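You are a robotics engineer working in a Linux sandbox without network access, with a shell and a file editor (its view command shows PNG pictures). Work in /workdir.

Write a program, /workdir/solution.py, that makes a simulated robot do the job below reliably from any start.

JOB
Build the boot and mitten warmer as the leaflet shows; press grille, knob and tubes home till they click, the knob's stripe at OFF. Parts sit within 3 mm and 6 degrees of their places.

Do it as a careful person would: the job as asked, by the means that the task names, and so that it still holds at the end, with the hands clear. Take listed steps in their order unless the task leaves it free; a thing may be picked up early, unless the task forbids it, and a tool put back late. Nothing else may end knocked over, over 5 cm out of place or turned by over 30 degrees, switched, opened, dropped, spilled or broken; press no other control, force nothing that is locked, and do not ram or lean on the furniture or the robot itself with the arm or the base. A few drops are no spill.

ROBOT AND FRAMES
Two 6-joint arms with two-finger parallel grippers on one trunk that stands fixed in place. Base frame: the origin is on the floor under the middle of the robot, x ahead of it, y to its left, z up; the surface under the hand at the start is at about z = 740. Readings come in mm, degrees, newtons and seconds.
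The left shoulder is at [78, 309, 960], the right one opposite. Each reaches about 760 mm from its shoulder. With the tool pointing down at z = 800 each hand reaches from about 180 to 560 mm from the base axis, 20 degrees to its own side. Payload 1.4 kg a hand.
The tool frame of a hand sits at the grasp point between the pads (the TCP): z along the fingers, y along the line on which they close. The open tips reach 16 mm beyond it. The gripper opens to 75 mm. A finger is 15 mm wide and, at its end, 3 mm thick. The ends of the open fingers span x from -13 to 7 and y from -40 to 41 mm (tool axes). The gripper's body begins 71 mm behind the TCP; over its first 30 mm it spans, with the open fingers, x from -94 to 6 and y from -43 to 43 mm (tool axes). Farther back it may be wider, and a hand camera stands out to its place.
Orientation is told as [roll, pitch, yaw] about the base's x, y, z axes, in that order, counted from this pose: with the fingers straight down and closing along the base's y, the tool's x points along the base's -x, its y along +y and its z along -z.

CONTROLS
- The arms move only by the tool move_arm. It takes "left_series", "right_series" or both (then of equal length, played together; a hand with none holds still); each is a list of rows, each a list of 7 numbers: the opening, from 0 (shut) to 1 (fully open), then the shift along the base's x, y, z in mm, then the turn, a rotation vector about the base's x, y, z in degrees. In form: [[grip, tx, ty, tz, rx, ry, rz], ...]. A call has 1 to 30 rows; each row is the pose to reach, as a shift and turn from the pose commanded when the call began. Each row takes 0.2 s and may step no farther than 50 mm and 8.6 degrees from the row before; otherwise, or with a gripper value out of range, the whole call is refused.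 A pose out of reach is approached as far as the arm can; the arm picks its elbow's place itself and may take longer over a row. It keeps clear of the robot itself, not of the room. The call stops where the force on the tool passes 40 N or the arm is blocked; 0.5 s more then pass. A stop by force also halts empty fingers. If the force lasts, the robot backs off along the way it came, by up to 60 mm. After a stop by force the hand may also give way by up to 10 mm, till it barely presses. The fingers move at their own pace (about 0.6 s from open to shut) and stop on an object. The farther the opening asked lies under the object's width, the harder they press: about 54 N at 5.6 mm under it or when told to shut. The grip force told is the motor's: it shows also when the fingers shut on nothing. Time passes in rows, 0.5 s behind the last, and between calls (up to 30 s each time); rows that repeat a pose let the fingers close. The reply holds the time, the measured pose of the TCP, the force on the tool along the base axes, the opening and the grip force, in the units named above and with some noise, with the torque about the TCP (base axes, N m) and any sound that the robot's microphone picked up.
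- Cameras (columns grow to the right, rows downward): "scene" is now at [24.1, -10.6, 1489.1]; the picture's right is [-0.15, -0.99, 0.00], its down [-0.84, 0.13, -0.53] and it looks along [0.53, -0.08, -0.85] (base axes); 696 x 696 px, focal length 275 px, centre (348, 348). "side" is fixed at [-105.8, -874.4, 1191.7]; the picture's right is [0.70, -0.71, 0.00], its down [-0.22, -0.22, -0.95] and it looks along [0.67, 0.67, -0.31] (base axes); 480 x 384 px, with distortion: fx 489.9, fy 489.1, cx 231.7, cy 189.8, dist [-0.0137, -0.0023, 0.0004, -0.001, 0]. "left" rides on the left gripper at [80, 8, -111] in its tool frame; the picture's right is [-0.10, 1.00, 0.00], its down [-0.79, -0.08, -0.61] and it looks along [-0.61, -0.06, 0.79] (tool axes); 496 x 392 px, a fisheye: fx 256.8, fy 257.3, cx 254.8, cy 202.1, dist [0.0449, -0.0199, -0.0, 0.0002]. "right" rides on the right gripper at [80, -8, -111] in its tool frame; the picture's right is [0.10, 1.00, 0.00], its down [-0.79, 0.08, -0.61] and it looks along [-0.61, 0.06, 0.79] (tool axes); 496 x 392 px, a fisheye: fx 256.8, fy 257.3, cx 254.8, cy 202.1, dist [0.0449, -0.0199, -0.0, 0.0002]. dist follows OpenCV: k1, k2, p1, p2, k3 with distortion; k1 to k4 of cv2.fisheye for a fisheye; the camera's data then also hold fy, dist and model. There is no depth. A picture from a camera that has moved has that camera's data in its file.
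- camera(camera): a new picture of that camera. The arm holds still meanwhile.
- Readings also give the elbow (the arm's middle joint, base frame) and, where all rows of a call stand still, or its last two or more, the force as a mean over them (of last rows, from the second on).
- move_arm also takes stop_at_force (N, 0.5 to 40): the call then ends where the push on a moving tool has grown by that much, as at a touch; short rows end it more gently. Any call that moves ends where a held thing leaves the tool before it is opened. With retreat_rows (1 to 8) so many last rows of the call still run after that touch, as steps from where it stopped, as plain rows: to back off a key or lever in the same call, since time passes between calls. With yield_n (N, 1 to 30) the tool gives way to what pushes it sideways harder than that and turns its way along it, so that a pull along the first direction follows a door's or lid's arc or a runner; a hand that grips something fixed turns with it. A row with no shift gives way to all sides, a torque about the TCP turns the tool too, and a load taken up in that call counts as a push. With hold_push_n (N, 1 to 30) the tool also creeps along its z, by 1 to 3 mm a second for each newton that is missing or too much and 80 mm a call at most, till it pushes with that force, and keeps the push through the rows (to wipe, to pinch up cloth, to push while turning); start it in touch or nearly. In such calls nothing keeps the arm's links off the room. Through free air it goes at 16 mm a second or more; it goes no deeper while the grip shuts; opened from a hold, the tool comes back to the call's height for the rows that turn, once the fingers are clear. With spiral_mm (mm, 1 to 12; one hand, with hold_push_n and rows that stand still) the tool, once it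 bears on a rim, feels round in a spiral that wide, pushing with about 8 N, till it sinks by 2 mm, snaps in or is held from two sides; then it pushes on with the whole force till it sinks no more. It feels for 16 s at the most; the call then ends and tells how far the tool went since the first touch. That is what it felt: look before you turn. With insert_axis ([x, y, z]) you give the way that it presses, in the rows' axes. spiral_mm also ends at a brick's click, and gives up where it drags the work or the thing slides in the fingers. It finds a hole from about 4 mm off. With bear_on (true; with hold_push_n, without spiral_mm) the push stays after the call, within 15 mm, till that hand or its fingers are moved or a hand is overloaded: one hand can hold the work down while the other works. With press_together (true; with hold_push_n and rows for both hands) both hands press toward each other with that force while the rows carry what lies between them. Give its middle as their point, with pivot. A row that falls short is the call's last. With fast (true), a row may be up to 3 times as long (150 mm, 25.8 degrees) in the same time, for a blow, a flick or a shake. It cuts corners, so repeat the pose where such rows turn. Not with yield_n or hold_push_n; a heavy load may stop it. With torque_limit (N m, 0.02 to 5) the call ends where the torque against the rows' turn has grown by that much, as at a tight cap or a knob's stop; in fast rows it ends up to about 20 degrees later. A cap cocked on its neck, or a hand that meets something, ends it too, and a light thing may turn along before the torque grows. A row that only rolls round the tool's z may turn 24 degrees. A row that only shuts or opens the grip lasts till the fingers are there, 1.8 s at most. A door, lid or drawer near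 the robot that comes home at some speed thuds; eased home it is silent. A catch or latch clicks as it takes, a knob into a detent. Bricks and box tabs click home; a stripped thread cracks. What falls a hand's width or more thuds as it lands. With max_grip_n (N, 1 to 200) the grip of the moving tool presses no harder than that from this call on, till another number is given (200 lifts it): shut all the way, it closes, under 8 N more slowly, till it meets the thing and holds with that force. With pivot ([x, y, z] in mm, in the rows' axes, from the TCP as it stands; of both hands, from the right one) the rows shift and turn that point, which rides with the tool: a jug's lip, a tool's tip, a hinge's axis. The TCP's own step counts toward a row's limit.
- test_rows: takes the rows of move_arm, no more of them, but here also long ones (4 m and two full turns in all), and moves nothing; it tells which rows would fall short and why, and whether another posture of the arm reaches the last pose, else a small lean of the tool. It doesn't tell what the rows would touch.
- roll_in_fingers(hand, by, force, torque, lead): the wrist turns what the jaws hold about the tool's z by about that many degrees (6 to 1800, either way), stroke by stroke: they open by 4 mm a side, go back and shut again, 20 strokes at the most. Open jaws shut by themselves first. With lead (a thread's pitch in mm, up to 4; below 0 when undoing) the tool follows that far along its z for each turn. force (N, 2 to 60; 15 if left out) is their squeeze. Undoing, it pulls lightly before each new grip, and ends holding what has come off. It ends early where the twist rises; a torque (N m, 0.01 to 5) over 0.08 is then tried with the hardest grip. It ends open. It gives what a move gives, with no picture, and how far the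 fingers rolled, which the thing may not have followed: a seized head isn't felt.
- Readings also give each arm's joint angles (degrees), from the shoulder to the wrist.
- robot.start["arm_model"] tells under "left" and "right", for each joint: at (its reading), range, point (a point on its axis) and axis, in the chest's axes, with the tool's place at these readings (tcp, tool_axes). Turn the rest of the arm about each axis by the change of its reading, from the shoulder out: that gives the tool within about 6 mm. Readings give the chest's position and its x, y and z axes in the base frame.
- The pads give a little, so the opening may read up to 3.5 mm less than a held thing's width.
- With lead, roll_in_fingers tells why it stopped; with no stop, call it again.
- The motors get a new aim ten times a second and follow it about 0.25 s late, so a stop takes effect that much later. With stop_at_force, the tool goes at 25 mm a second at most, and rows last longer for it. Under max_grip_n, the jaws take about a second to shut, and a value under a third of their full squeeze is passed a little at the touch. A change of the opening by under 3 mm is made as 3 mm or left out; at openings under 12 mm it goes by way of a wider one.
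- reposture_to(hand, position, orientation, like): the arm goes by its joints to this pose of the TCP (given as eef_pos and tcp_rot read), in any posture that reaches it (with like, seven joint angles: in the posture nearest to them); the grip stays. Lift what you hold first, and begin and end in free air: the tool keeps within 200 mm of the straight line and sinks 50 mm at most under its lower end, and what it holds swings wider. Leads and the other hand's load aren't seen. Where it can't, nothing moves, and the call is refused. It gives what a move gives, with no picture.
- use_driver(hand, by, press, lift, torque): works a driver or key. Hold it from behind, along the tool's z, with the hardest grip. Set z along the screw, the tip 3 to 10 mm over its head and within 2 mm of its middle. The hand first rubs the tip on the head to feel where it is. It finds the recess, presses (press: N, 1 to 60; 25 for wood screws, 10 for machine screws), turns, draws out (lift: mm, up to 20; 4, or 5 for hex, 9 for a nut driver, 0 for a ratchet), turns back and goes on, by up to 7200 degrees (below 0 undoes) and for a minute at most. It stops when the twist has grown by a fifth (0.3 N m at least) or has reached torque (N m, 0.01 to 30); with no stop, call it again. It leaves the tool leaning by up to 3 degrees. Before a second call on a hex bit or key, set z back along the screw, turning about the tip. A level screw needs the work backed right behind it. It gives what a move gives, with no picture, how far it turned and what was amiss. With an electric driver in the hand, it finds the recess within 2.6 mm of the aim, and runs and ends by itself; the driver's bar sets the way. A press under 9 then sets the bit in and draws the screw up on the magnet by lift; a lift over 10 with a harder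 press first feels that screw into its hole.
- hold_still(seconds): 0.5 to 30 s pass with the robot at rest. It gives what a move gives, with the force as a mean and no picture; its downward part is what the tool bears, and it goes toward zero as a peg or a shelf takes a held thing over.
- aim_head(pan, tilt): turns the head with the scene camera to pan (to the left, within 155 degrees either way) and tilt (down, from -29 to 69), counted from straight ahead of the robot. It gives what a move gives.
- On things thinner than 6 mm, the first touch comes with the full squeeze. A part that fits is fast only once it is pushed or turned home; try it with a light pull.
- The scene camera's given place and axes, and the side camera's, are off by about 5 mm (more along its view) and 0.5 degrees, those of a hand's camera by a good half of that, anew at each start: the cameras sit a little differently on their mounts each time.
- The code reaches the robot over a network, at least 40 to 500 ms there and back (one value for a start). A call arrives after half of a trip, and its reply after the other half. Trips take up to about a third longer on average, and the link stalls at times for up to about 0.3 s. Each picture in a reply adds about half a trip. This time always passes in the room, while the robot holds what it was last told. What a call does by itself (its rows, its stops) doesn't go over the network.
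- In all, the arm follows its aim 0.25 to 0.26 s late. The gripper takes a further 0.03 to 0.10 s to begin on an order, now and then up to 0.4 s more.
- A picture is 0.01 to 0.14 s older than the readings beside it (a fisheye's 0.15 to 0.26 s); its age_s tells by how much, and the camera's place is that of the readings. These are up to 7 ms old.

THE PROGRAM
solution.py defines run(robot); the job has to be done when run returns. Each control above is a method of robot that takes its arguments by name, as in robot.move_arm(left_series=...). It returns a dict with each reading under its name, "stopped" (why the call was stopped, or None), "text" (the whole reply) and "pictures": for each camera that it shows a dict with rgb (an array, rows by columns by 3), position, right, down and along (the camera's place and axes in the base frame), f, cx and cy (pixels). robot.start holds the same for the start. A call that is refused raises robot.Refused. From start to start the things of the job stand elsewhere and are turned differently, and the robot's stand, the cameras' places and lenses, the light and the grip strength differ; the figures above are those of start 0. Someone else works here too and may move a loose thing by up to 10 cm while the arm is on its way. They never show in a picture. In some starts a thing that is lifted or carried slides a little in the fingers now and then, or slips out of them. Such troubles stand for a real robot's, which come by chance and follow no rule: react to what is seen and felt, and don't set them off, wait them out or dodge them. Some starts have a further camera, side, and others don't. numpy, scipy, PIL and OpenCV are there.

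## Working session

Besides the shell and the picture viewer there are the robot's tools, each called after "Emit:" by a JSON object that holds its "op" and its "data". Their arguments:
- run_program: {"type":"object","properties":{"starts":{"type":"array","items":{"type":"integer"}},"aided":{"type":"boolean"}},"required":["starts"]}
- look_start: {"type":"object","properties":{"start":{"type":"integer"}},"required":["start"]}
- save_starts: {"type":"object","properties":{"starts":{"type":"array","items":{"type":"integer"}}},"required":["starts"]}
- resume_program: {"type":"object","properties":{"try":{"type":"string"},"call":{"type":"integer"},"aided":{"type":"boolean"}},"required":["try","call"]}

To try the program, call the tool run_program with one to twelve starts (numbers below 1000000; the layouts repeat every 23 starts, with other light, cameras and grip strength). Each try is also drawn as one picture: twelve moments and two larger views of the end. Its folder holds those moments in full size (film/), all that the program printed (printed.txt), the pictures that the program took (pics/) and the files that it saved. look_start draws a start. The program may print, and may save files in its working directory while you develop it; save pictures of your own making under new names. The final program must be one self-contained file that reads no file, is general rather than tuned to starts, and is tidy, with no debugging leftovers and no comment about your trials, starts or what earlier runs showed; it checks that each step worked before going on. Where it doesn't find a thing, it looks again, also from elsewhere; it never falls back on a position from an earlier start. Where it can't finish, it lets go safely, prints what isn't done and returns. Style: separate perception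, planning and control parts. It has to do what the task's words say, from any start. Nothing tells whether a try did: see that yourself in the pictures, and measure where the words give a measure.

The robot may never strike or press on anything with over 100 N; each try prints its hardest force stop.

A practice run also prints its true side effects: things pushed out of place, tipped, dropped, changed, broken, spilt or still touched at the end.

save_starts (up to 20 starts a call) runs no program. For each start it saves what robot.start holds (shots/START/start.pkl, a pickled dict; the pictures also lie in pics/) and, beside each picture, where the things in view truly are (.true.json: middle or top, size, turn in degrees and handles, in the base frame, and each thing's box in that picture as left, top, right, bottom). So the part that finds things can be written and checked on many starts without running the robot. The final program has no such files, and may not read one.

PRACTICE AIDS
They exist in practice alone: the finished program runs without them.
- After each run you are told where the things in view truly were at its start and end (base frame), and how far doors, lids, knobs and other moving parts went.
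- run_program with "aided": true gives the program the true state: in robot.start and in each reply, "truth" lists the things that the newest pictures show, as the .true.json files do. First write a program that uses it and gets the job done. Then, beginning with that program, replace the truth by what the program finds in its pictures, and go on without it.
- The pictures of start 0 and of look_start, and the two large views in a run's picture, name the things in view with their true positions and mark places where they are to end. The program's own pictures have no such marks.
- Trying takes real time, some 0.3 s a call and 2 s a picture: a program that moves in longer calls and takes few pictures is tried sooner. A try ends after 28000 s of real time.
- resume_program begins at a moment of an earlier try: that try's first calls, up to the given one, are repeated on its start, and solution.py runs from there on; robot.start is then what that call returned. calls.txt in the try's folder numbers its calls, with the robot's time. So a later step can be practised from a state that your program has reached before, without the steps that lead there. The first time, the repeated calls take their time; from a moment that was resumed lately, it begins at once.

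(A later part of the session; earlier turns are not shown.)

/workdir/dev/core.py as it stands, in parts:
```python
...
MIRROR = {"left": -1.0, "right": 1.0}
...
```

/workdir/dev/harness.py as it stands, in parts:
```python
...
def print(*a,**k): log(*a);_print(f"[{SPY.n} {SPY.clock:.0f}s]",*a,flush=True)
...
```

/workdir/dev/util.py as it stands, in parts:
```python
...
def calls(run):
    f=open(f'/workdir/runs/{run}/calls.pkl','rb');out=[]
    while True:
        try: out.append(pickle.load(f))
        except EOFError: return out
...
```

View /workdir/view/a.png

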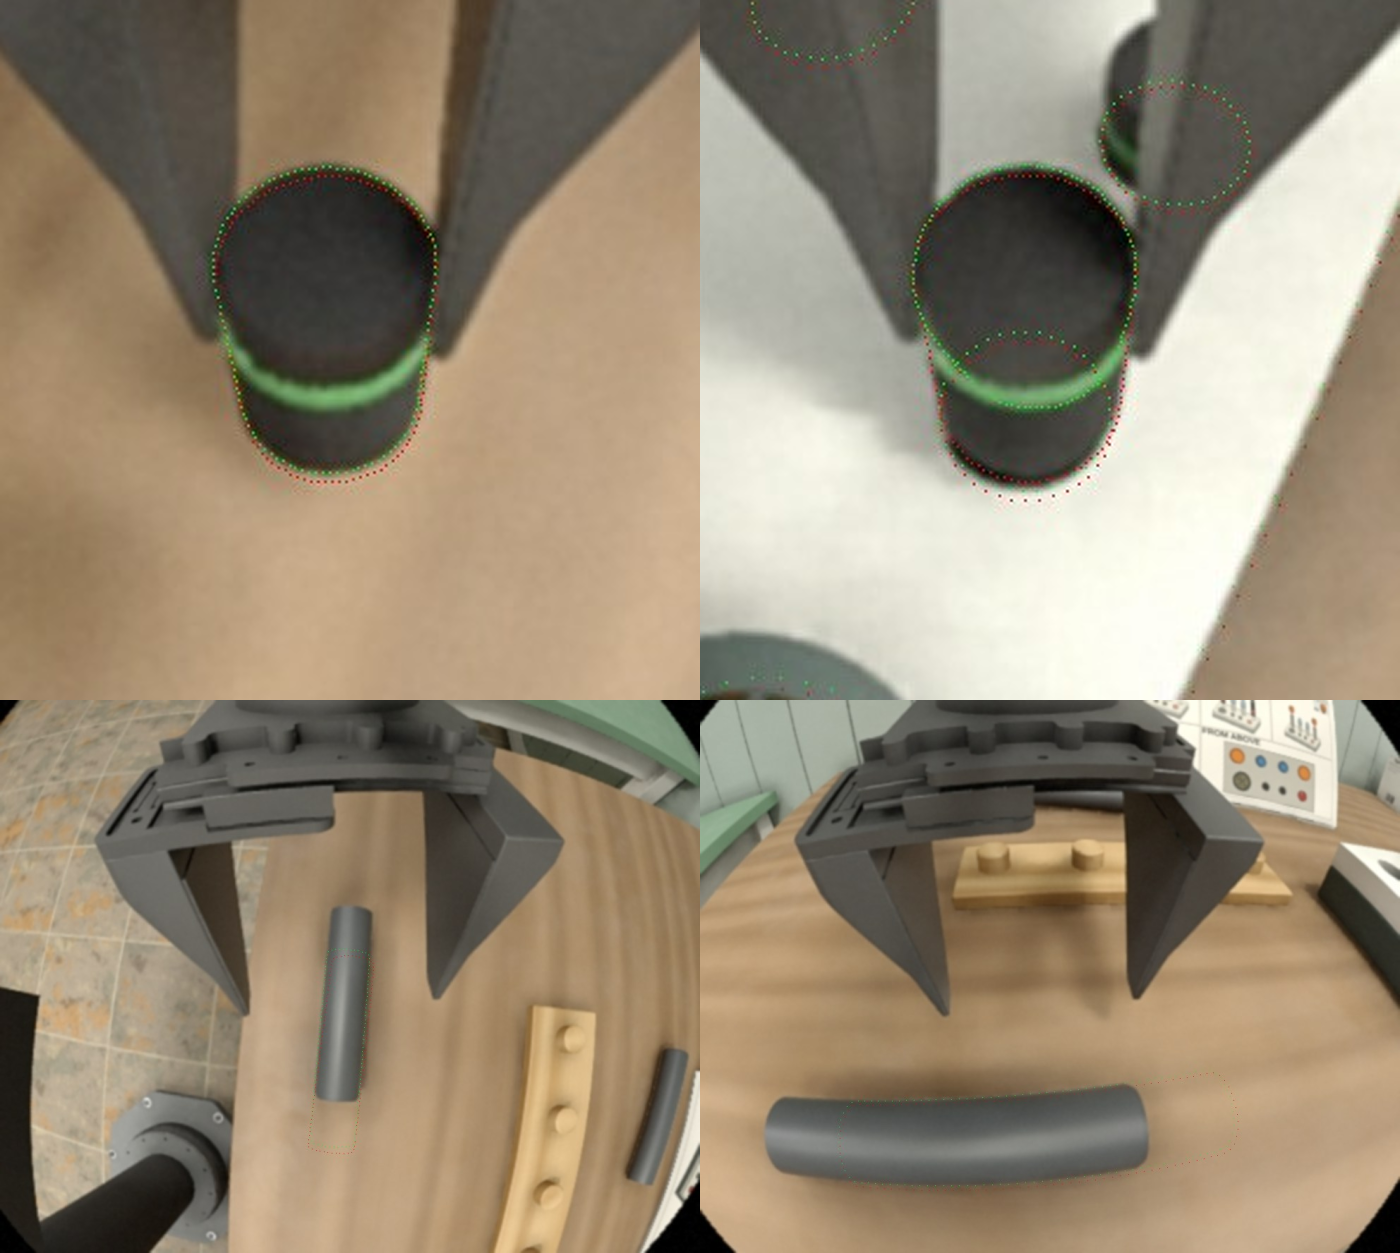

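```bash
cd /workdir && rng(){ awk -v a=$2 -v b=$3 '{n=substr($0,2,3)+0; if(n>=a&&n<=b)print}' runs/$1/log.txt | cut -c1-185; }; rng 024_start62 85 118 | grep -v steer; rng 024_start62 296 322; cat > dev/miss.py <<'EOF'
from rb import *
run=sys.argv[1];C=calls(run)
for n in map(int,sys.argv[2:]):
    name,kw,rep=C[n];side=[s for s in MIRROR if s+'_series' in kw][0]
    print(n,side,len(kw[side+'_series']),'last row',np.array(kw[side+'_series'][-1]),'\n   q',np.array(rep[side+'_joint angles']),'pos',rep[side+'_eef_pos'],'F',rep[side+'_force'],rep['text'][:0])
EOF
cd dev; python miss.py 024_start62 307 308 310 393 394 396
```

```text
[ 87   185]  look: right base False  
[ 87   185]  measure: knob True sup 0.99 vis 1.00 moved 1.7mm 0.0d [363.3 -18.6 749.6] lean 0 ERR [-0.  -1.3  0.6] tilt est 0 true 0 yaw err 1.2 
[ 87   185]  measure: cartridge True sup 0.93 vis 1.00 moved 1.4mm 0.2d [365.  -77.1 758.6] lean 0 ERR [-0.  -0.9 -1.4] tilt est 0 true 0 
[ 87   185]  next_move: knob right cost 5.2 sure True from [363. -19. 750.] lean 45 roll -0 to (105.0, -34.0) lean 45 hold 7 open 43 
[ 90   193]  look: right base False  
[ 90   193]  measure: knob True sup 0.94 vis 0.42 moved 1.5mm 0.2d [362.4 -18.6 750.7] lean 0 ERR [-1.  -1.4  1.7] tilt est 0 true 0 yaw err 4.2 
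[ 92   198]  grip: width 30.4 at [ 4.8  0.  12.3] ax -45.1 -0.0 
[ 94   200]  look: right base False  
[ 94   200]  measure_held: sup 0.94 vis 0.65 moved 0.5mm 1.4d at [ 4.6 -0.4 12.1] ax -43.7 0.0 ERR [-0.8 -1.9  0.9] tilt est 1 true 0 yaw err 4.1 
[ 94   200]  fit 
[ 94   200]   route: right 110 min gap 16 
[ 97   209]   look: right base True sup 0.88 vis 0.42 moved 0.4mm 0.2d surprise 0.9 
[ 97   209]   measure_held: sup 0.85 vis 0.68 moved 0.6mm 0.5d at [ 5.1 -0.2 12.9] ax -44.7 0.1 ERR [-0.2  0.3  0.3] tilt est 1 true 1 yaw err 4.0 
[100   217]   seek: True 
[101   221]   TEXT move_arm stopped in row 12 (right hand): the arm was blocked; the commanded pose is now the measured one snap
[103   224]   press: True 
[105   226]   let_go:  
[106   226]   look: right base True sup 0.89 vis 0.42 moved 1.6mm 0.3d surprise 2.5 
[106   226]   measure_seated: knob None sup 0.95 vis 1.00 moved 0.4mm 0.1d lean 0.0 ERR [ 0.6 -0.2  0.5] tilt est 0 true 0 yaw err 4.0 
[108   231]   look: right base True sup 1.00 vis 0.63 moved 2.8mm 0.3d surprise 2.9 
[108   231]   measure_seated: knob True sup 0.92 vis 1.00 moved 0.4mm 0.1d lean 0.0 ERR [ 0.6 -0.2  0.5] tilt est 0 true 0 yaw err 0.0 
[108   231] put_right 
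[108   231]  righting_move: knob right cost 5.5 sure True from [ 669. -106.  806.] lean 45 roll -0 to (105.0, -34.0) lean 45 hold 7 open 43 
[110   233]  look: right base True sup 1.00 vis 0.56 moved 0.4mm 0.1d surprise 0.9 
[110   233]  measure_seated: knob True sup 0.97 vis 1.00 moved 0.5mm 0.1d lean 0.0 ERR [ 0.6 -0.2  0.5] tilt est 0 true 0 yaw err -0.1 
[113   239]  look: right base True sup 0.93 vis 0.41 moved 1.2mm 0.3d surprise 2.7 
[113   239]  measure_seated: knob True sup 0.92 vis 1.00 moved 0.4mm 0.3d lean 0.0 ERR [ 0.6 -0.2  0.5] tilt est 0 true 0 yaw err 0.7 
[115   244]  grip: width 30.4 at [ 6.4 -0.  13.7] ax -45.3 0.0 
[115   244]  turn_to_off 
[118   248]  let_go:  
[296   645]   TEXT move_arm None snap
[296   645]   steer: aim [1.4 2.2] F 21.0 h -16.8 circ 0 -> [  1.6   2.9 -17. ] w 30.8 
[297   647]   steer: aim [1.4 2.2] F 0 h -16.8 circ 0 -> [  1.    1.7 -18. ] w 30.8 
[297   647]   press: True 
[299   650]   let_go:  
[300   650]   look: left base True sup 0.94 vis 0.40 moved 0.9mm 0.1d surprise 1.2 
[300   650]   measure_seated: long tube True sup 0.66 vis 0.77 moved 1.2mm 0.1d lean 0.1 ERR [ 0.6 -1.2  0.7] tilt est 0 true 0 
[300   650] supply ======== long tube (real 892s, 80 pics)
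[300   650]  next_move: long tube left cost 22.9 sure True from [767. 230. 758.] lean 50 roll -15 to [420. 280. 756.] lean 48 hold -58 open 44 cpu 4s
[304   663]  look: left base False  
[304   663]  measure: long tube True sup 0.89 vis 1.00 moved 5.2mm 1.6d [770.  234.  757.4] lean 89 ERR [-1.5  1.   1.4] tilt est 89 true 90 
[304   663]  measure: board True sup 0.99 vis 0.60 moved 2.4mm 0.4d [629.4 252.3 752. ] lean 0  
[304   663]  find_foot 
[304   663]   weigh_ends: -1.7 
[306   667]   look: left base False  
[306   667]   measure: long tube True sup 0.95 vis 1.00 moved 0.6mm 1.6d [770.5 233.8 757.3] lean 90 ERR [-0.9  0.8  1.3] tilt est 90 true 90 
[306   667]   measure: board None  [629.4 252.3 752. ] lean 0  
[306   667]   weigh_ends: 17.1 
[306   667]  find_foot: odds 18.8 axis [-0.9 -0.5  0. ] 
[306   667]  next_move: long tube left cost 23.2 sure True from [771. 234. 757.] lean 50 roll -15 to [420. 180. 756.] lean 48 hold 58 open 44 cpu 4s
[309   678]  look: left base False  
[309   678]  measure: long tube True sup 0.83 vis 1.00 moved 4.4mm 0.6d [767.6 230.5 757. ] lean 90 ERR [-3.9 -2.5  1. ] tilt est 90 true 90 
[310   681] Setback: something is in the fingers' way.
[310   681] clear_hands 
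[311   683] supply ======== long tube (real 929s, 83 pics)
[311   683]  next_move: long tube left cost 29.6 sure False from [768. 231. 757.] lean 49 roll -7 to [420. 180. 756.] lean 48 hold 62 open 40 
[313   691]  look: left base False  
[313   691]  measure: long tube True sup 0.83 vis 1.00 moved 2.1mm 0.4d [769.2 231.8 756.8] lean 90 ERR [-2.2 -1.2  0.8] tilt est 90 true 90 
[313   691]  measure: board True sup 0.99 vis 0.59 moved 2.3mm 0.2d [628.8 250.1 752. ] lean 0  
[313   691]  next_move: long tube left cost 29.7 sure False from [769. 232. 757.] lean 49 roll -7 to [420. 200. 756.] lean 48 hold 62 open 40 cpu 3s
[316   702]  look: left base False  
[316   702]  measure: long tube True sup 0.87 vis 1.00 moved 3.0mm 1.7d [766.8 230.7 758.1] lean 90 ERR [-4.6 -2.3  2.1] tilt est 90 true 90 
[319   709]  grip: width 30.4 at [-42.4   0.   54.9] ax 42.0 0.0 
[321   711]  look: left base False  
[321   711]  measure_held: sup 0.87 vis 0.70 moved 2.8mm 0.9d at [-43.2  -0.8  57.4] ax 42.7 0.6 ERR [-2.6 -1.7  2.6] tilt est 90 true 89 
[321   711]  put_down 
[321   711]   route: left 120 min gap 20 
307 left 20 last row [  0.62 -24.44 -13.78 -26.61 -41.57  12.91  88.12] 
   q [ 10.7  71.    0.   46.5  17.6 111.8  41. ] pos [714.9, 212.2, 792.9] F [6.6, -1.2, -0.9] 
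308 left 6 last row [ 0.62  0.13 -0.16  0.54  0.03 -0.06  0.02] 
   q [ 10.8  71.2   0.   46.7  17.3 111.9  41.1] pos [714.3, 210.8, 790.1] F [-15.6, 3.4, 2.4] 
310 left 13 last row [  0.62   1.67 -10.3  -29.39   0.17  -0.36   0.55] 
   q [ 12.   75.7   0.   44.   15.1 113.5  42.3] pos [718.3, 200.0, 765.4] F [13.8, -2.6, -3.2] 
393 left 11 last row [  0.58  53.01 -91.63 -28.4  -19.9  -10.07  -6.2 ] 
   q [ 19.   72.5   0.   40.5   2.2  45.8 -16.7] pos [673.6, -23.9, 874.4] F [-17.6, 7.4, 2.1] 
394 left 6 last row [ 0.58 -0.02 -0.01  0.   -0.01  0.02  0.01] 
   q [ 19.1  73.    0.   40.3   2.6  46.2 -16.6] pos [672.7, -24.4, 868.4] F [-3.7, 0.7, -0.5] 
396 left 13 last row [  0.58  -0.39   0.06 -29.43  -0.43  -0.08  -0.21] 
   q [ 18.9  75.8   0.   41.5  -2.2  45.4 -16.2] pos [673.4, -24.2, 842.3] F [8.4, -2.5, -1.4] 
```

```bash
cd /workdir; wc -l src/*.py; cat src/h_control.py
```

```text
   211 src/a_geometry.py
   157 src/b_robot.py
   373 src/c_kit.py
   121 src/d_calibration.py
   363 src/e_vision.py
   383 src/f_perception.py
   413 src/g_planning.py
   213 src/h_control.py
   537 src/i_job.py
  2771 total


# ======================================================================================
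# Control of one arm
# ======================================================================================

class Blocked(Exception):
    """An arm could not make a move."""


class Arm:
    """Moves one hand.  Poses are true ones, except for `command`, which is as the motors see it."""

    ROWS_A_CALL = 30
    DITHER = np.array([1, 1, -1, 1, 1, 1]) * 0.5 * DEG      # shakes the joints free of friction

    def __init__(self, robot, side, calibration):
        self.robot, self.side, self.calibration = robot, side, calibration
        self.q, self.play, self.bias = None, np.zeros(6), np.zeros(6)
        self.sounds = ""
        self.read(robot.start)
        self.command = self.q.copy()
        self.opening = self.width

    def read(self, reply):
        pose = shift(reply[self.side + "_eef_pos"])
        pose[:3, :3] = Rotation.from_euler("xyz", reply[self.side + "_tcp_rot"], True).as_matrix()
        q = solve_joints(self.side, pose @ POINTING_DOWN)
        if self.q is not None:
            self.play = np.clip(self.play + (q - self.q) / (0.15 * DEG), -1, 1)
        self.q, self.width = q, reply[self.side + "_width"]
        self.sounds += " " + (reply.get("heard") or "")

    def listen(self):
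        """The sounds since the last time."""
        sounds, self.sounds = self.sounds, ""
        return sounds

    def tool(self):
        return self.calibration.tool(self.side, self.q - FLEX * (self.command - self.q), self.play)

    def joints_for(self, pose):
        return self.calibration.joints(self.side, pose, self.play)

    def send(self, postures, opening=None):
        """Commands some postures, one a row."""
        postures = np.clip(postures, JOINT_LOW - [0, 0, 0.05, 0, 0, 0], JOINT_HIGH)
        self.opening = self.opening if opening is None else opening
        rows, last = [], self.command
        for q in postures:
            step = difference(forward(self.side, last), forward(self.side, q))
            count = int(max(np.linalg.norm(step[:3]) / 46, np.linalg.norm(step[3:]) / (8 * DEG))) + 1
            rows += list(np.linspace(last, q, count + 1)[1:])
            last = q
        for k in range(0, len(rows), self.ROWS_A_CALL):
            q = np.array(rows[k:k + self.ROWS_A_CALL])
            steps = difference(forward(self.side, self.command), forward(self.side, q))
            grip = np.full(len(q), np.clip(self.opening / FULL_OPENING, 0, 1))
            series = np.c_[grip, steps[:, :3], steps[:, 3:] / DEG].tolist()
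            reply = self.robot.move_arm(**{self.side + "_series": series})
            self.command = q[-1]
            self.read(reply)
            if reply["stopped"]:
                self.resync()
                raise Blocked(reply["stopped"])

    def resync(self):
        """Makes the robot's commanded pose, which a stop leaves unknown, the present one."""
        self.command, self.bias = self.q, np.zeros(6)
        pose = forward(self.side, self.q)
        turns = Rotation.from_matrix((pose @ inverse(POINTING_DOWN))[:3, :3]).as_euler("xyz", True)
        with suppress(self.robot.Refused):
            self.read(self.robot.reposture_to(hand=self.side, position=origin(pose).tolist(),
                                              orientation=turns.tolist(),
                                              like=np.insert(self.q / DEG, 2, 0).tolist()))

    def set_opening(self, opening):
        self.send([self.command], opening)

    def follow(self, postures, gaps, opening=None):
        """Goes along a planned way, the slower the nearer it comes to things."""
        tools = forward(self.side, postures)
        steps = difference(tools[:-1], tools[1:])
        far = np.linalg.norm(steps[:, :3], axis=1)
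        turned = np.linalg.norm(steps[:, 3:], axis=1)
        pace = np.clip(0.9 * np.minimum(gaps[:-1], gaps[1:]), 12, 44)
        time = np.r_[0, np.cumsum(np.maximum(far / pace, turned / (pace / 44 * 7.8 * DEG)) + 1e-6)]
        moments = np.linspace(0, time[-1], int(time[-1]) + 2)[1:]
        self.bias = np.zeros(6)
        self.send(np.stack([np.interp(moments, time, joint) for joint in postures.T], -1), opening)
        if np.abs(difference(tools[-1], forward(self.side, self.q))[:3]).max() > 25:
            self.resync()
            raise Blocked("the arm fell short of its way")

    def pushing(self, force, point):
        """By how much the command must lead the joints for a point of the tool to exert a force."""
        point = apply(self.tool(), [point])[0]
        return joint_torques(self.side, self.q, force, point) * (1 + FLEX) / STIFFNESS

    def steer(self, stages, point=PINCH, dither=1.0, circling=0.0):
        """Goes straight through stages: a pose, a downward force at a point, a number of rows.

        With `circling`, a level force of that size goes round and round meanwhile.
        """
        pose, postures = self.tool(), []
        lead = self.command - self.joints_for(pose)
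        for next_pose, force, rows in stages:
            shares = np.arange(1, rows + 1) / rows
            next_lead = self.pushing(-force * UP, point) + self.bias
            postures += list(self.joints_for(between(pose, next_pose, shares))
                             + lead + shares[:, None] * (next_lead - lead))
            pose, lead = next_pose, next_lead
        row = np.arange(len(postures))
        fading = np.clip(row[::-1] / 3, 0, 1)[:, None]
        sideways = np.array([self.pushing(np.eye(3)[k], point) for k in (0, 1)])
        round_about = np.c_[np.cos(row * np.pi / 3), np.sin(row * np.pi / 3)] @ sideways
        shaking = (-1.0) ** row[:, None] * self.DITHER
        self.send(postures + fading * (dither * shaking + circling * round_about))

    def hover(self, pose, rows=3):
        """Goes to a pose in free air, and learns by how much the joints fall short there."""
        self.steer([(pose, 0, rows), (pose, 0, 5)])
        self.bias = self.bias + 0.6 * np.clip(self.joints_for(pose) - self.q, -DEG, DEG)

    def relax(self):
        """Takes all force off whatever the hand holds or touches."""
        self.steer([(self.tool(), 0, 5)], dither=0.6)

    def rise(self, by, along=None):
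        """Goes up as far as the joints allow, by default along the pads."""
        tool = self.tool()
        heights = np.linspace(by, 0, 11)
        poses = shift(heights[:, None] * (rising(tool) if along is None else along)) @ tool
        margins = joint_margin(self.joints_for(poses))
        k = np.argmax(margins >= min(margins[-1], 0))
        self.steer([(poses[k], 0, int(heights[k] / 8) + 1)], dither=0)


class Insertion:
    """Feels a held part into its seat.  Offsets are those of its foot from the seat's mouth.

    A seat on a tube is treated more gently, since a small sideways push unlatches the tube.
    """

    HOVER = 7.0
    PRESSES = (21.0, 27.0)          # N

    def __init__(self, arm, grasp, goal, seat):
        to_foot = shift(0, 0, -seat.kind.length / 2)
        self.arm, self.goal, self.depth = arm, goal, seat.depth
        self.at_mouth = shift(0, 0, seat.depth) @ goal @ grasp
        self.foot = origin(inverse(grasp) @ to_foot)
        self.mouth = apply(self.at_mouth, [self.foot])[0]
        self.tolerance = min(0.45 * seat.depth, 8)
        self.dip, self.touch = (5.0, 0.8) if seat.on else (1.0, 3.0)            # mm, N
        self.circles = (0.8, 1.2) if seat.on else (1.1, 1.6, 2.2)               # N

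    def tool_at(self, aside, height):
        return shift(*aside[:2], height) @ self.at_mouth

    def offset(self):
        return apply(self.arm.tool(), [self.foot])[0] - self.mouth

    def steer(self, aside, stages, **options):
        stages = [(self.tool_at(aside, height), force, rows) for height, force, rows in stages]
        self.arm.steer(stages, self.foot, **options)
        return self.offset()[2]

    def is_in(self):
        offset = self.offset()
        return offset[2] < self.tolerance - self.depth and np.linalg.norm(offset[:2]) < 14

    def seek(self, aside):
        """Sets the part down and rubs it round until it drops in; tells whether it did."""
        self.arm.hover(self.tool_at(aside, self.HOVER))
        rim = 0.0
        height = self.steer(aside, [(-self.dip, 0, 6), (-self.dip, self.touch, 5)])
        for force in (*self.circles, None):
            if height < rim - 2.5:
                height = rim = self.sink()
            if self.is_in() or force is None or np.linalg.norm(self.offset()[:2] - aside[:2]) > 7:
                break
            rim = height if abs(height - rim) > 2.5 else rim
            height = self.steer(aside, [(rim - self.dip, self.touch, 14)], dither=0, circling=force)
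        return self.is_in()

    def sink(self):
        """Lowers a part that seems to have entered to the bottom of its seat."""
        aside = self.offset()
        rows = int(np.clip((self.depth + aside[2]) / 2, 1, 8))
        return self.steer(aside, [(-self.depth, 0, rows), (-self.depth, self.touch + 1, 7)])

    def withdraw(self):
        here = self.offset()
        self.steer(here, [(here[2], 0, 3), (max(here[2], 0) + SEAT_RISE, 0, 4)], dither=0.5)

    def press(self):
        """Presses the part home; tells whether it clicked."""
        here = self.offset()
        self.arm.listen()
        for force in self.PRESSES:
            with suppress(Blocked):
                self.steer(here, [(here[2], force, 8), (here[2], force, 4)], dither=0.6)
            if "snap" in self.arm.sounds:
                break
        self.steer(here, [(here[2], 0, 7)], dither=0.6)
        return "snap" in self.arm.sounds and "pop" not in self.arm.listen()

    def resists_pull(self):
        here = self.offset()
        lifted = self.steer(here, [(here[2], -4, 3), (here[2], -4, 5)]) - here[2]
        self.steer(here, [(here[2], 0, 4), (here[2], self.touch, 3), (here[2], 0, 3)])
        return lifted < 2.5
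```

```bash
cd /workdir; cat src/i_job.py
```

```text
# ======================================================================================
# The job
# ======================================================================================

class Setback(Exception):
    """A step did not work, and can be tried again."""


@dataclass
class Hold:
    """A part in a hand; the grasps are the tool's pose in the part's frame."""
    arm: Arm
    part: Thing
    grasp: np.ndarray           # as last seen
    taken: np.ndarray           # as the fingers closed, or since the part slid


def squared_up(grasp):
    """A grasp as it is once the pads have centred the part and turned it parallel to them."""
    pose = inverse(grasp)
    pose = aligned(pose, pose[:3, 2] * [1, 0, 1])
    pose[1, 3] = 0
    return inverse(pose)


def side_of(pose):
    return "left" if origin(pose)[1] > 0 else "right"


class Builder:
    PATIENCE = 10               # setbacks in a row after which the job is given up
    SURE_ODDS = 8.0
    AIMS = ((0, 0), (0, 0), (4, 0), (-4, 0), (0, 3.5), (0, -3.5), (8, 0), (-8, 0))

    def __init__(self, robot):
        self.robot = robot
        self.steps = leaflet_steps()
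        self.world = World(self.steps)
        self.calibration = Calibration()
        self.arms = {side: Arm(robot, side, self.calibration) for side in MIRROR}
        self.eyes = Perception(robot, self.arms, self.world, self.calibration)
        self.grasp_planner = GraspPlanner(self.world, self.calibration)
        self.path_planner = PathPlanner(self.world, self.calibration)
        self.hold = None
        self.calibrated = set()
        self.setbacks = 0           # since the last progress
        self.looked_from = []       # postures from which a part could not be made out

    # ---- getting about ----

    def travel(self, arm, goal, opening=None):
        """Takes an arm to a posture, the other one being out of the way."""
        if goal is not PARKED:
            self.park(self.arms[OTHER[arm.side]])
        load = (self.hold.part, self.hold.grasp) if self.hold and self.hold.arm is arm else None
        widest = max(opening or 0, arm.width)
        cramped = widest > arm.width + 3 and self.room_of(arm, widest) < 8
        way = self.path_planner.route(arm.side, arm.q, goal, arm.width if cramped else widest, load)
        if way is None:
            raise Setback("no free way for the arm")
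        arm.follow(*way, None if cramped else opening)
        if cramped:
            arm.set_opening(opening)

    def room_of(self, arm, opening):
        return self.path_planner.arm_gaps(arm.side, arm.q[None], opening, None)[0]

    def park(self, arm):
        if np.abs(arm.q - PARKED).max() > 5 * DEG:
            self.travel(arm, PARKED)

    def calibrate(self, arm):
        """Looks at the base from the postures in which an arm is least well known."""
        side = arm.side
        postures = self.path_planner.viewpoints(side, origin(self.world.base.pose), (250, 330), 55)

        def doubt(q):
            covariance = self.calibration.uncertainty(partial(self.calibration.tool, side, q, 0))
            return np.trace(covariance[:3, :3]) + 200 ** 2 * np.trace(covariance[3:, 3:])

        postures = list(postures[::len(postures) // 60 + 1])
        postures.sort(key=lambda q, middle=np.median(postures, 0): -self.path_planner.travel_of(q, middle))
        good_looks = 0
        for _ in range(min(9, len(postures))):
            self.travel(arm, postures.pop(), FULL_OPENING)
            good_looks += self.eyes.look(side).shows_base
            if good_looks == 5:
                break
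            if good_looks:
                postures.sort(key=doubt)
        if good_looks < 2:
            raise Setback("the hand's camera does not find the base")
        self.calibrated.add(side)

    def ready_arm(self, side):
        if side not in self.calibrated:
            self.calibrate(self.arms[side])
        return self.arms[side]

    # ---- finding things ----

    def survey(self, fallen=False):
        """Looks over the table with the head's camera, the arms being out of the way."""
        for arm in self.arms.values():
            self.park(arm)
        for pan in (None, 0, 30, -30):
            if pan is not None:
                self.robot.aim_head(pan=pan, tilt=55)
            view = self.eyes.look("scene")
            if view.shows_base:
                self.eyes.find_table(view)
                self.eyes.take_stock(view, fallen)
                return view
        raise Setback("the base is not to be seen")

    def locate(self, kind):
        """The loose parts of a kind; if all are lost, the hands' cameras search the table."""
        def found():
            return [part for part in self.world.loose(kind) if part.pose is not None]

        if not found():
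            view = self.survey(fallen=True)
            spots = self.world.spots(WORK_AREA.clip(None, [840, 760]), 25, 10) + (TABLE_HEIGHT + 15) * UP
            solids = self.world.solids()
            spots = spots[clearance(spots[:, None], 0, solids) > 5]
            wanted = 1 + 8.0 * ~view.sees(spots, solids)
            for part in self.world.loose(kind):
                if part.last_place is not None:
                    wanted += 20 * (np.linalg.norm((spots - part.last_place)[:, :2], axis=1) < 110)
            for _ in range(12):
                if found():
                    break
                wanted *= 1 - 0.9 * self.look_among(spots, wanted)
        if not found():
            raise Setback(f"no {kind.name} is to be seen")
        return found()

    def has_dropped_into(self, seats):
        """Looks whether a part that was lost over one of some seats has fallen into it."""
        for part, seat in itertools.product(self.world.loose(seats[0].kind), seats):
            goal = self.world.goal(seat)
            if part.pose is None and part.last_place is not None and np.linalg.norm(
                    (part.last_place - origin(goal))[:2]) < 30:
                arm = self.ready_arm(side_of(goal))
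                view = self.look_at(arm, Thing(part.shape, goal), arm.q)
                part.rest_at(goal, seat)
                if self.eyes.measure_seated(view, part):
                    return True
                part.lose()
        return False

    def look_among(self, spots, wanted):
        """Takes stock from over the most wanted of some spots; tells which ones that has covered."""
        near = np.linalg.norm(spots[:, None] - spots, axis=-1) < 110
        k = (near @ wanted).argmax()
        arm = self.ready_arm(side_of(shift(spots[k])))
        posture = self.path_planner.viewpoint(arm.side, Thing(BOOT, shift(spots[k])), arm.q)
        if posture is None:
            return near[k]
        self.travel(arm, posture, FULL_OPENING)
        view = self.eyes.look(arm.side)
        self.eyes.take_stock(view, fallen=True)
        covered = view.sees(spots, self.world.solids()) & (np.linalg.norm(spots - view.eye, axis=1) < 400)
        return covered | (np.linalg.norm(spots - spots[k], axis=1) < 60)

    def look_at(self, arm, thing, near, unlike=()):
        """A view of a thing from well above it."""
        posture = self.path_planner.viewpoint(arm.side, thing, near, unlike)
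        if posture is None:
            raise Setback("no place to look from")
        self.travel(arm, posture, FULL_OPENING)
        return self.eyes.look(arm.side)

    def study(self, part, move):
        """Measures a loose part from above, with the hand that is to take it; tells which."""
        arm = self.ready_arm(move.side if move else side_of(part.pose))
        near = arm.joints_for(move.start @ move.grasp) if move else arm.q
        for _ in range(3):
            view = self.look_at(arm, part, near, self.looked_from)
            if self.eyes.study(view, part):
                if part.shape in TUBES and part.foot_odds < self.SURE_ODDS:
                    self.find_foot(arm, part, view)
                return arm.side
            if part.pose is None:
                break
            self.looked_from.append(arm.q)
        part.lose()
        raise Setback(f"the {part.shape.name} is not where it was")

    def find_foot(self, arm, tube, view):
        """Looks at a tube from close by until it is clear which end is its foot."""
        tube.weigh_ends(0.5 * foot_evidence(view, tube.shape, tube.pose))
        postures = []
        while tube.foot_odds < self.SURE_ODDS and len(postures) < 4:
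            postures.append(self.path_planner.side_view(arm.side, tube, arm.q, postures))
            if postures[-1] is None:
                return
            self.travel(arm, postures[-1], FULL_OPENING)
            view = self.eyes.look(arm.side)
            if not self.eyes.study(view, tube):
                raise Setback(f"the {tube.shape.name} is not where it was")
            tube.weigh_ends(foot_evidence(view, tube.shape, tube.pose))

    # ---- taking a part and letting it go ----

    def reach_for(self, move):
        """Brings the open fingers round a part, after a last look, and shuts them."""
        arm, part = self.arms[move.side], move.part
        part.pose = move.start
        planned = move.start @ move.grasp
        opening = self.grasp_planner.widest_opening(arm.side, part, planned, move.opening)
        self.travel(arm, arm.joints_for(risen(planned, LOOK_RISE)), opening)
        arm.hover(risen(planned, LOOK_RISE), 1)
        measure = self.eyes.measure_seated if part.seat else self.eyes.measure
        if measure(self.eyes.look(arm.side), part) is False:
            raise Setback(f"the {part.shape.name} is not as expected")
        tool = part.pose @ move.grasp
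        if not within(planned, tool, 9, 9):
            raise Setback(f"the {part.shape.name} lies otherwise than planned")
        arm.steer([(risen(tool, 20), 0, 3), (tool, 0, 6), (tool, 0, 4)])
        miss = np.linalg.norm(origin(arm.tool() @ shift(PINCH)) - origin(tool @ shift(PINCH)))
        if miss > 5:
            raise Setback("something is in the fingers' way")
        if miss > 1.8:
            arm.bias = arm.bias + 0.6 * (arm.joints_for(tool) - arm.q)
            arm.steer([(tool, 0, 6)])
        self.grip(arm, part, move.sure)

    def grip(self, arm, part, sure=True):
        grasp = inverse(part.pose) @ arm.tool()
        arm.set_opening(0)
        if not -4 < arm.width - part.shape.width < (3 if sure else 35):
            part.doubt = None
            raise Setback(f"the fingers did not close on the {part.shape.name}")
        if arm.width < part.shape.width + 1:
            grasp = squared_up(grasp)
        self.hold, part.held = Hold(arm, part, grasp, grasp), True

    def check_hold(self):
        """Notes where the held part is, or that it has slipped out."""
        hold = self.hold
        hold.part.pose = hold.arm.tool() @ inverse(hold.grasp)
        if hold.arm.width < 0.5 * hold.part.shape.width:
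            self.hold = None
            hold.part.lose()
            raise Setback(f"the {hold.part.shape.name} slipped out of the fingers")

    def look_at_hold(self):
        """Measures how the part sits in the fingers; returns the view."""
        hold = self.hold
        self.check_hold()
        view = self.eyes.look(hold.arm.side)
        grasp = self.eyes.measure_held(view, hold.part, hold.arm.tool(), hold.taken)
        if grasp is not None:
            hold.grasp = grasp
            if not within(inverse(hold.taken), inverse(grasp), 4, 4):
                hold.taken = grasp
        self.check_hold()
        return view

    def let_go(self, pose, seat=None):
        """Opens the fingers on a part that rests at a pose, and takes the hand up and away."""
        arm, part = self.hold.arm, self.hold.part
        clicked = part.clicked
        opening = self.grasp_planner.widest_opening(arm.side, part, arm.tool(), arm.width + 9)
        arm.set_opening(opening)
        self.hold = None
        part.rest_at(pose, seat)
        part.clicked = clicked
        arm.rise(LOOK_RISE)

    def place_among(self, stops):
        """The best pose at one of some stops for the held part, as it now sits in the fingers."""
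        hold = self.hold
        pose = self.grasp_planner.place_for(hold.arm.side, hold.part, hold.grasp, stops)
        if pose is None:
            raise Setback(f"the {hold.part.shape.name} cannot be placed as it is held")
        return pose

    def put_down(self, stops):
        """Puts the held part on the table at one of some stops."""
        hold, arm, goal = self.hold, self.hold.arm, self.place_among(stops)
        self.travel(arm, arm.joints_for(shift(0, 0, 20) @ goal @ hold.grasp))
        self.look_at_hold()
        tool = goal @ hold.grasp
        arm.hover(shift(0, 0, 10) @ tool)
        arm.steer([(tool, 0, 5), (tool, 1.5, 4)])
        arm.relax()
        self.check_hold()
        self.let_go(shift(*(origin(hold.part.pose) - origin(goal))[:2], 0) @ goal)

    # ---- fitting a part ----

    def line_up(self, seat, goal=None):
        """Looks at the held part and a seat from just over it; goes there if no goal is set."""
        hold, arm = self.hold, self.hold.arm
        for _ in range(3):
            if goal is None:
                goal = self.place_among([Stop(self.world.goal(seat), seat)])
                insertion = Insertion(arm, hold.grasp, goal, seat)
                self.travel(arm, arm.joints_for(insertion.tool_at((0, 0), SEAT_RISE + 3)))
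                arm.hover(insertion.tool_at((0, 0), SEAT_RISE), 1)
            self.calibration.doubt_base(0.7, 0.2)
            self.check_carrier(self.look_at_hold(), seat)
            exact = self.world.goal(seat)
            goal = exact if seat.kind is KNOB else spun_like(exact, goal)
            insertion = Insertion(arm, hold.grasp, goal, seat)
            if within(arm.tool(), insertion.tool_at((0, 0), SEAT_RISE), 20, 12):
                return insertion
            goal = None
        raise Setback(f"the {seat.kind.name} cannot be lined up with its place")

    def fit(self, seat):
        """Feels the held part into a seat, presses it home if it is to click, and lets it go."""
        hold, arm, goal = self.hold, self.hold.arm, None
        arm.listen()
        for aim in self.AIMS:
            insertion = self.line_up(seat, goal)
            goal = insertion.goal
            across = insertion.at_mouth[:3, 1]
            if insertion.seek(aim[0] * np.cross(across, UP) + aim[1] * across):
                break
            insertion.withdraw()
        else:
            raise Setback(f"the {seat.kind.name} does not go in")
        self.check_hold()
        if insertion.offset()[2] < -seat.depth - insertion.tolerance:
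            self.doubt_carrier(seat)
            raise Setback(f"the {seat.kind.name} finds nothing to rest on")
        hold.part.pose, hold.part.seat = goal, seat
        if seat.clicks:
            self.press_home(insertion)
        else:
            arm.relax()
            if "pop" in arm.listen():
                self.doubt_carrier(seat)
        self.let_go(goal, seat)
        self.calibration.doubt_base(1, 0.3)
        self.confirm(arm, hold.part)

    def doubt_carrier(self, seat):
        """Has the tube that carries a seat, if there is one, looked at and pressed again."""
        carrier = self.world.part_in(seat.on)
        if carrier:
            carrier.clicked = False

    def check_carrier(self, view, seat):
        carrier = self.world.part_in(seat.on)
        if carrier and "pop" in self.hold.arm.listen():
            self.doubt_carrier(seat)
            raise Setback("a tube has come loose")
        if carrier and self.eyes.measure_seated(view, carrier) is False:
            carrier.pose = spun_like(self.world.goal(carrier.seat), carrier.pose)

    def press_home(self, insertion):
        """Presses the held part; if it does not click, lets it right itself and presses again."""
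        arm, part = self.hold.arm, self.hold.part
        part.clicked = insertion.press()
        if not part.clicked:
            arm.relax()
            arm.set_opening(arm.width + 7)
            self.hold, part.held = None, False
            self.grip(arm, part)
            insertion = Insertion(arm, inverse(part.pose) @ arm.tool(), part.pose, part.seat)
            part.clicked = insertion.press() or insertion.resists_pull()

    def put_right(self, part):
        """Takes a new hold on a part that is in its seat but not home, to turn and press it.

        A tube that does not click even so may be upside down, and is taken out again.
        """
        move = self.grasp_planner.righting_move(part)
        if move is None:
            raise Setback(f"the {part.shape.name} cannot be reached")
        arm = self.ready_arm(move.side)
        self.confirm(arm, part, self.look_at(arm, part, arm.joints_for(move.start @ move.grasp)))
        if self.world.is_home(part):
            return
        self.grasp_planner.failures.append(move.start @ move.grasp)
        self.reach_for(move)
        part.pose = spun_like(self.world.goal(part.seat), part.pose)
        if part.shape is KNOB:
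            self.turn_to_off()
        if not part.clicked:
            insertion = Insertion(arm, self.hold.grasp, part.pose, part.seat)
            insertion.steer((0, 0), [(insertion.offset()[2], 2, 6)])
            self.press_home(insertion)
        self.let_go(part.pose, part.seat)
        self.calibration.doubt_base(1, 0.3)
        self.confirm(arm, part)
        if part.shape in TUBES and not part.clicked and not self.world.riders(part):
            move = self.grasp_planner.next_move([part], [])
            if move:
                self.carry(move)
                part.weigh_ends(-part.foot_odds - 3)
        if not (part.seat and self.world.is_home(part)):
            raise Setback(f"the {part.shape.name} does not go home")

    def turn_to_off(self):
        arm, knob = self.hold.arm, self.hold.part
        goal, grasp = self.world.goal(knob.seat), inverse(knob.pose) @ arm.tool()
        count = int(abs(difference(knob.pose, goal)[5]) / (3 * DEG)) + 2
        poses = between(knob.pose, goal, np.linspace(0, 1, count))
        arm.steer([(pose @ grasp, 0, 1) for pose in poses] + [(goal @ grasp, 0, 4)])
        knob.pose = goal

    def confirm(self, arm, part, view=None):
        """Makes sure that a part is in its seat, looking from elsewhere if it seems not to be.

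        The knob is also looked at anew if its stripe does not show.
        """
        postures = []
        seen = self.eyes.measure_seated(view or self.eyes.look(arm.side), part)
        while (seen is False or not seen and part.shape is KNOB) and len(postures) < 2:
            postures.append(arm.q)
            seen = self.eyes.measure_seated(self.look_at(arm, part, arm.q, postures), part)
        if seen is False:
            for lost in self.world.riders(part) + [part]:
                lost.lose()
            raise Setback(f"the {part.shape.name} is not in its place")

    # ---- the order of things ----

    def supply(self, seats):
        """Makes one move that brings a part nearer to one of some seats."""
        if self.has_dropped_into(seats):
            return
        planner, parts = self.grasp_planner, self.locate(seats[0].kind)
        move = planner.next_move(parts, seats)
        part = move.part if move else parts[self.setbacks % len(parts)]
        for _ in range(2):
            side = self.study(part, move)
            move = planner.next_move([part], seats) or planner.clearing_move(part)
            if move is None:
                raise Setback(f"the {part.shape.name} cannot be reached")
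            if move.side == side and move.part is part:
                break
            part = move.part
        self.carry(move)

    def carry(self, move):
        """Takes a part, and fits it or puts it down; the planner will shun what fails."""
        arm, part, failures = self.ready_arm(move.side), move.part, self.grasp_planner.failures
        failures.append(move.start @ move.grasp)
        self.reach_for(move)
        part.seat = None
        arm.rise(LOOK_RISE + 10, UP)
        self.look_at_hold()
        failures[-1] = move.goal @ move.grasp
        if move.seat:
            self.fit(move.seat)
        else:
            self.put_down([Stop(move.goal)])
        failures.pop()

    def next_task(self):
        """The first thing that the leaflet asks and that is not done; None if there is none."""
        for step in self.steps:
            for part in map(self.world.part_in, step):
                if part and not self.world.is_home(part):
                    return partial(self.put_right, part)
            seats = [seat for seat in step if not self.world.part_in(seat)]
            if seats:
                return partial(self.supply, seats)
        return None

    def undone(self):
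        seats = [(seat, self.world.part_in(seat)) for step in self.steps for seat in step]
        return [seat.kind.name for seat, part in seats if not (part and self.world.is_home(part))]

    def inspect(self):
        """Looks the finished warmer over."""
        arm = self.ready_arm(side_of(self.world.base.pose))
        view = self.look_at(arm, self.world.base, arm.q)
        for part in self.world.parts:
            self.confirm(arm, part, view)
        if self.undone():
            raise Setback("the knob is not at OFF")

    def clear_hands(self):
        """After a setback: puts down what is held, and takes the hands up from the things."""
        if self.hold:
            with suppress(Setback):
                self.check_hold()
        if self.hold and self.hold.part.seat:
            self.hold.arm.relax()
            self.let_go(self.hold.part.pose, self.hold.part.seat)
        for arm in self.arms.values():
            held = self.hold and self.hold.arm is arm
            if not held and arm.opening == 0:
                arm.set_opening(min(arm.width + 15, FULL_OPENING))
            if held or self.room_of(arm, arm.width) < 20:
                arm.rise(LOOK_RISE)
        if self.hold:
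            self.look_at_hold()
            self.put_down(self.grasp_planner.relay_stops(self.hold.part))

    def build(self):
        """Works through the leaflet until all is done, or until setbacks keep coming."""
        fewest_left, troubled = len(self.undone()), False
        while self.setbacks < self.PATIENCE:
            try:
                if troubled:
                    self.clear_hands()
                troubled = False
                if self.world.base.pose is None:
                    self.survey()
                task = self.next_task()
                if task is None:
                    self.inspect()
                    return
                task()
            except (Setback, Blocked, self.robot.Refused) as trouble:
                print(f"Setback: {trouble}.")
                self.setbacks, troubled = self.setbacks + 1, True
            if len(self.undone()) < fewest_left:
                self.setbacks, fewest_left = 0, len(self.undone())
                self.grasp_planner.failures.clear()
                self.looked_from.clear()

    def finish(self):
        """Leaves the hands empty and clear of the table."""
        for action in (self.clear_hands, *(partial(self.park, arm) for arm in self.arms.values())):
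            with suppress(Setback, Blocked, self.robot.Refused):
                action()


def run(robot):
    builder = Builder(robot)
    try:
        builder.build()
    finally:
        builder.finish()
        undone = builder.undone()
        print(f"Not done: {', '.join(undone)}." if undone else "The warmer is built.")
```

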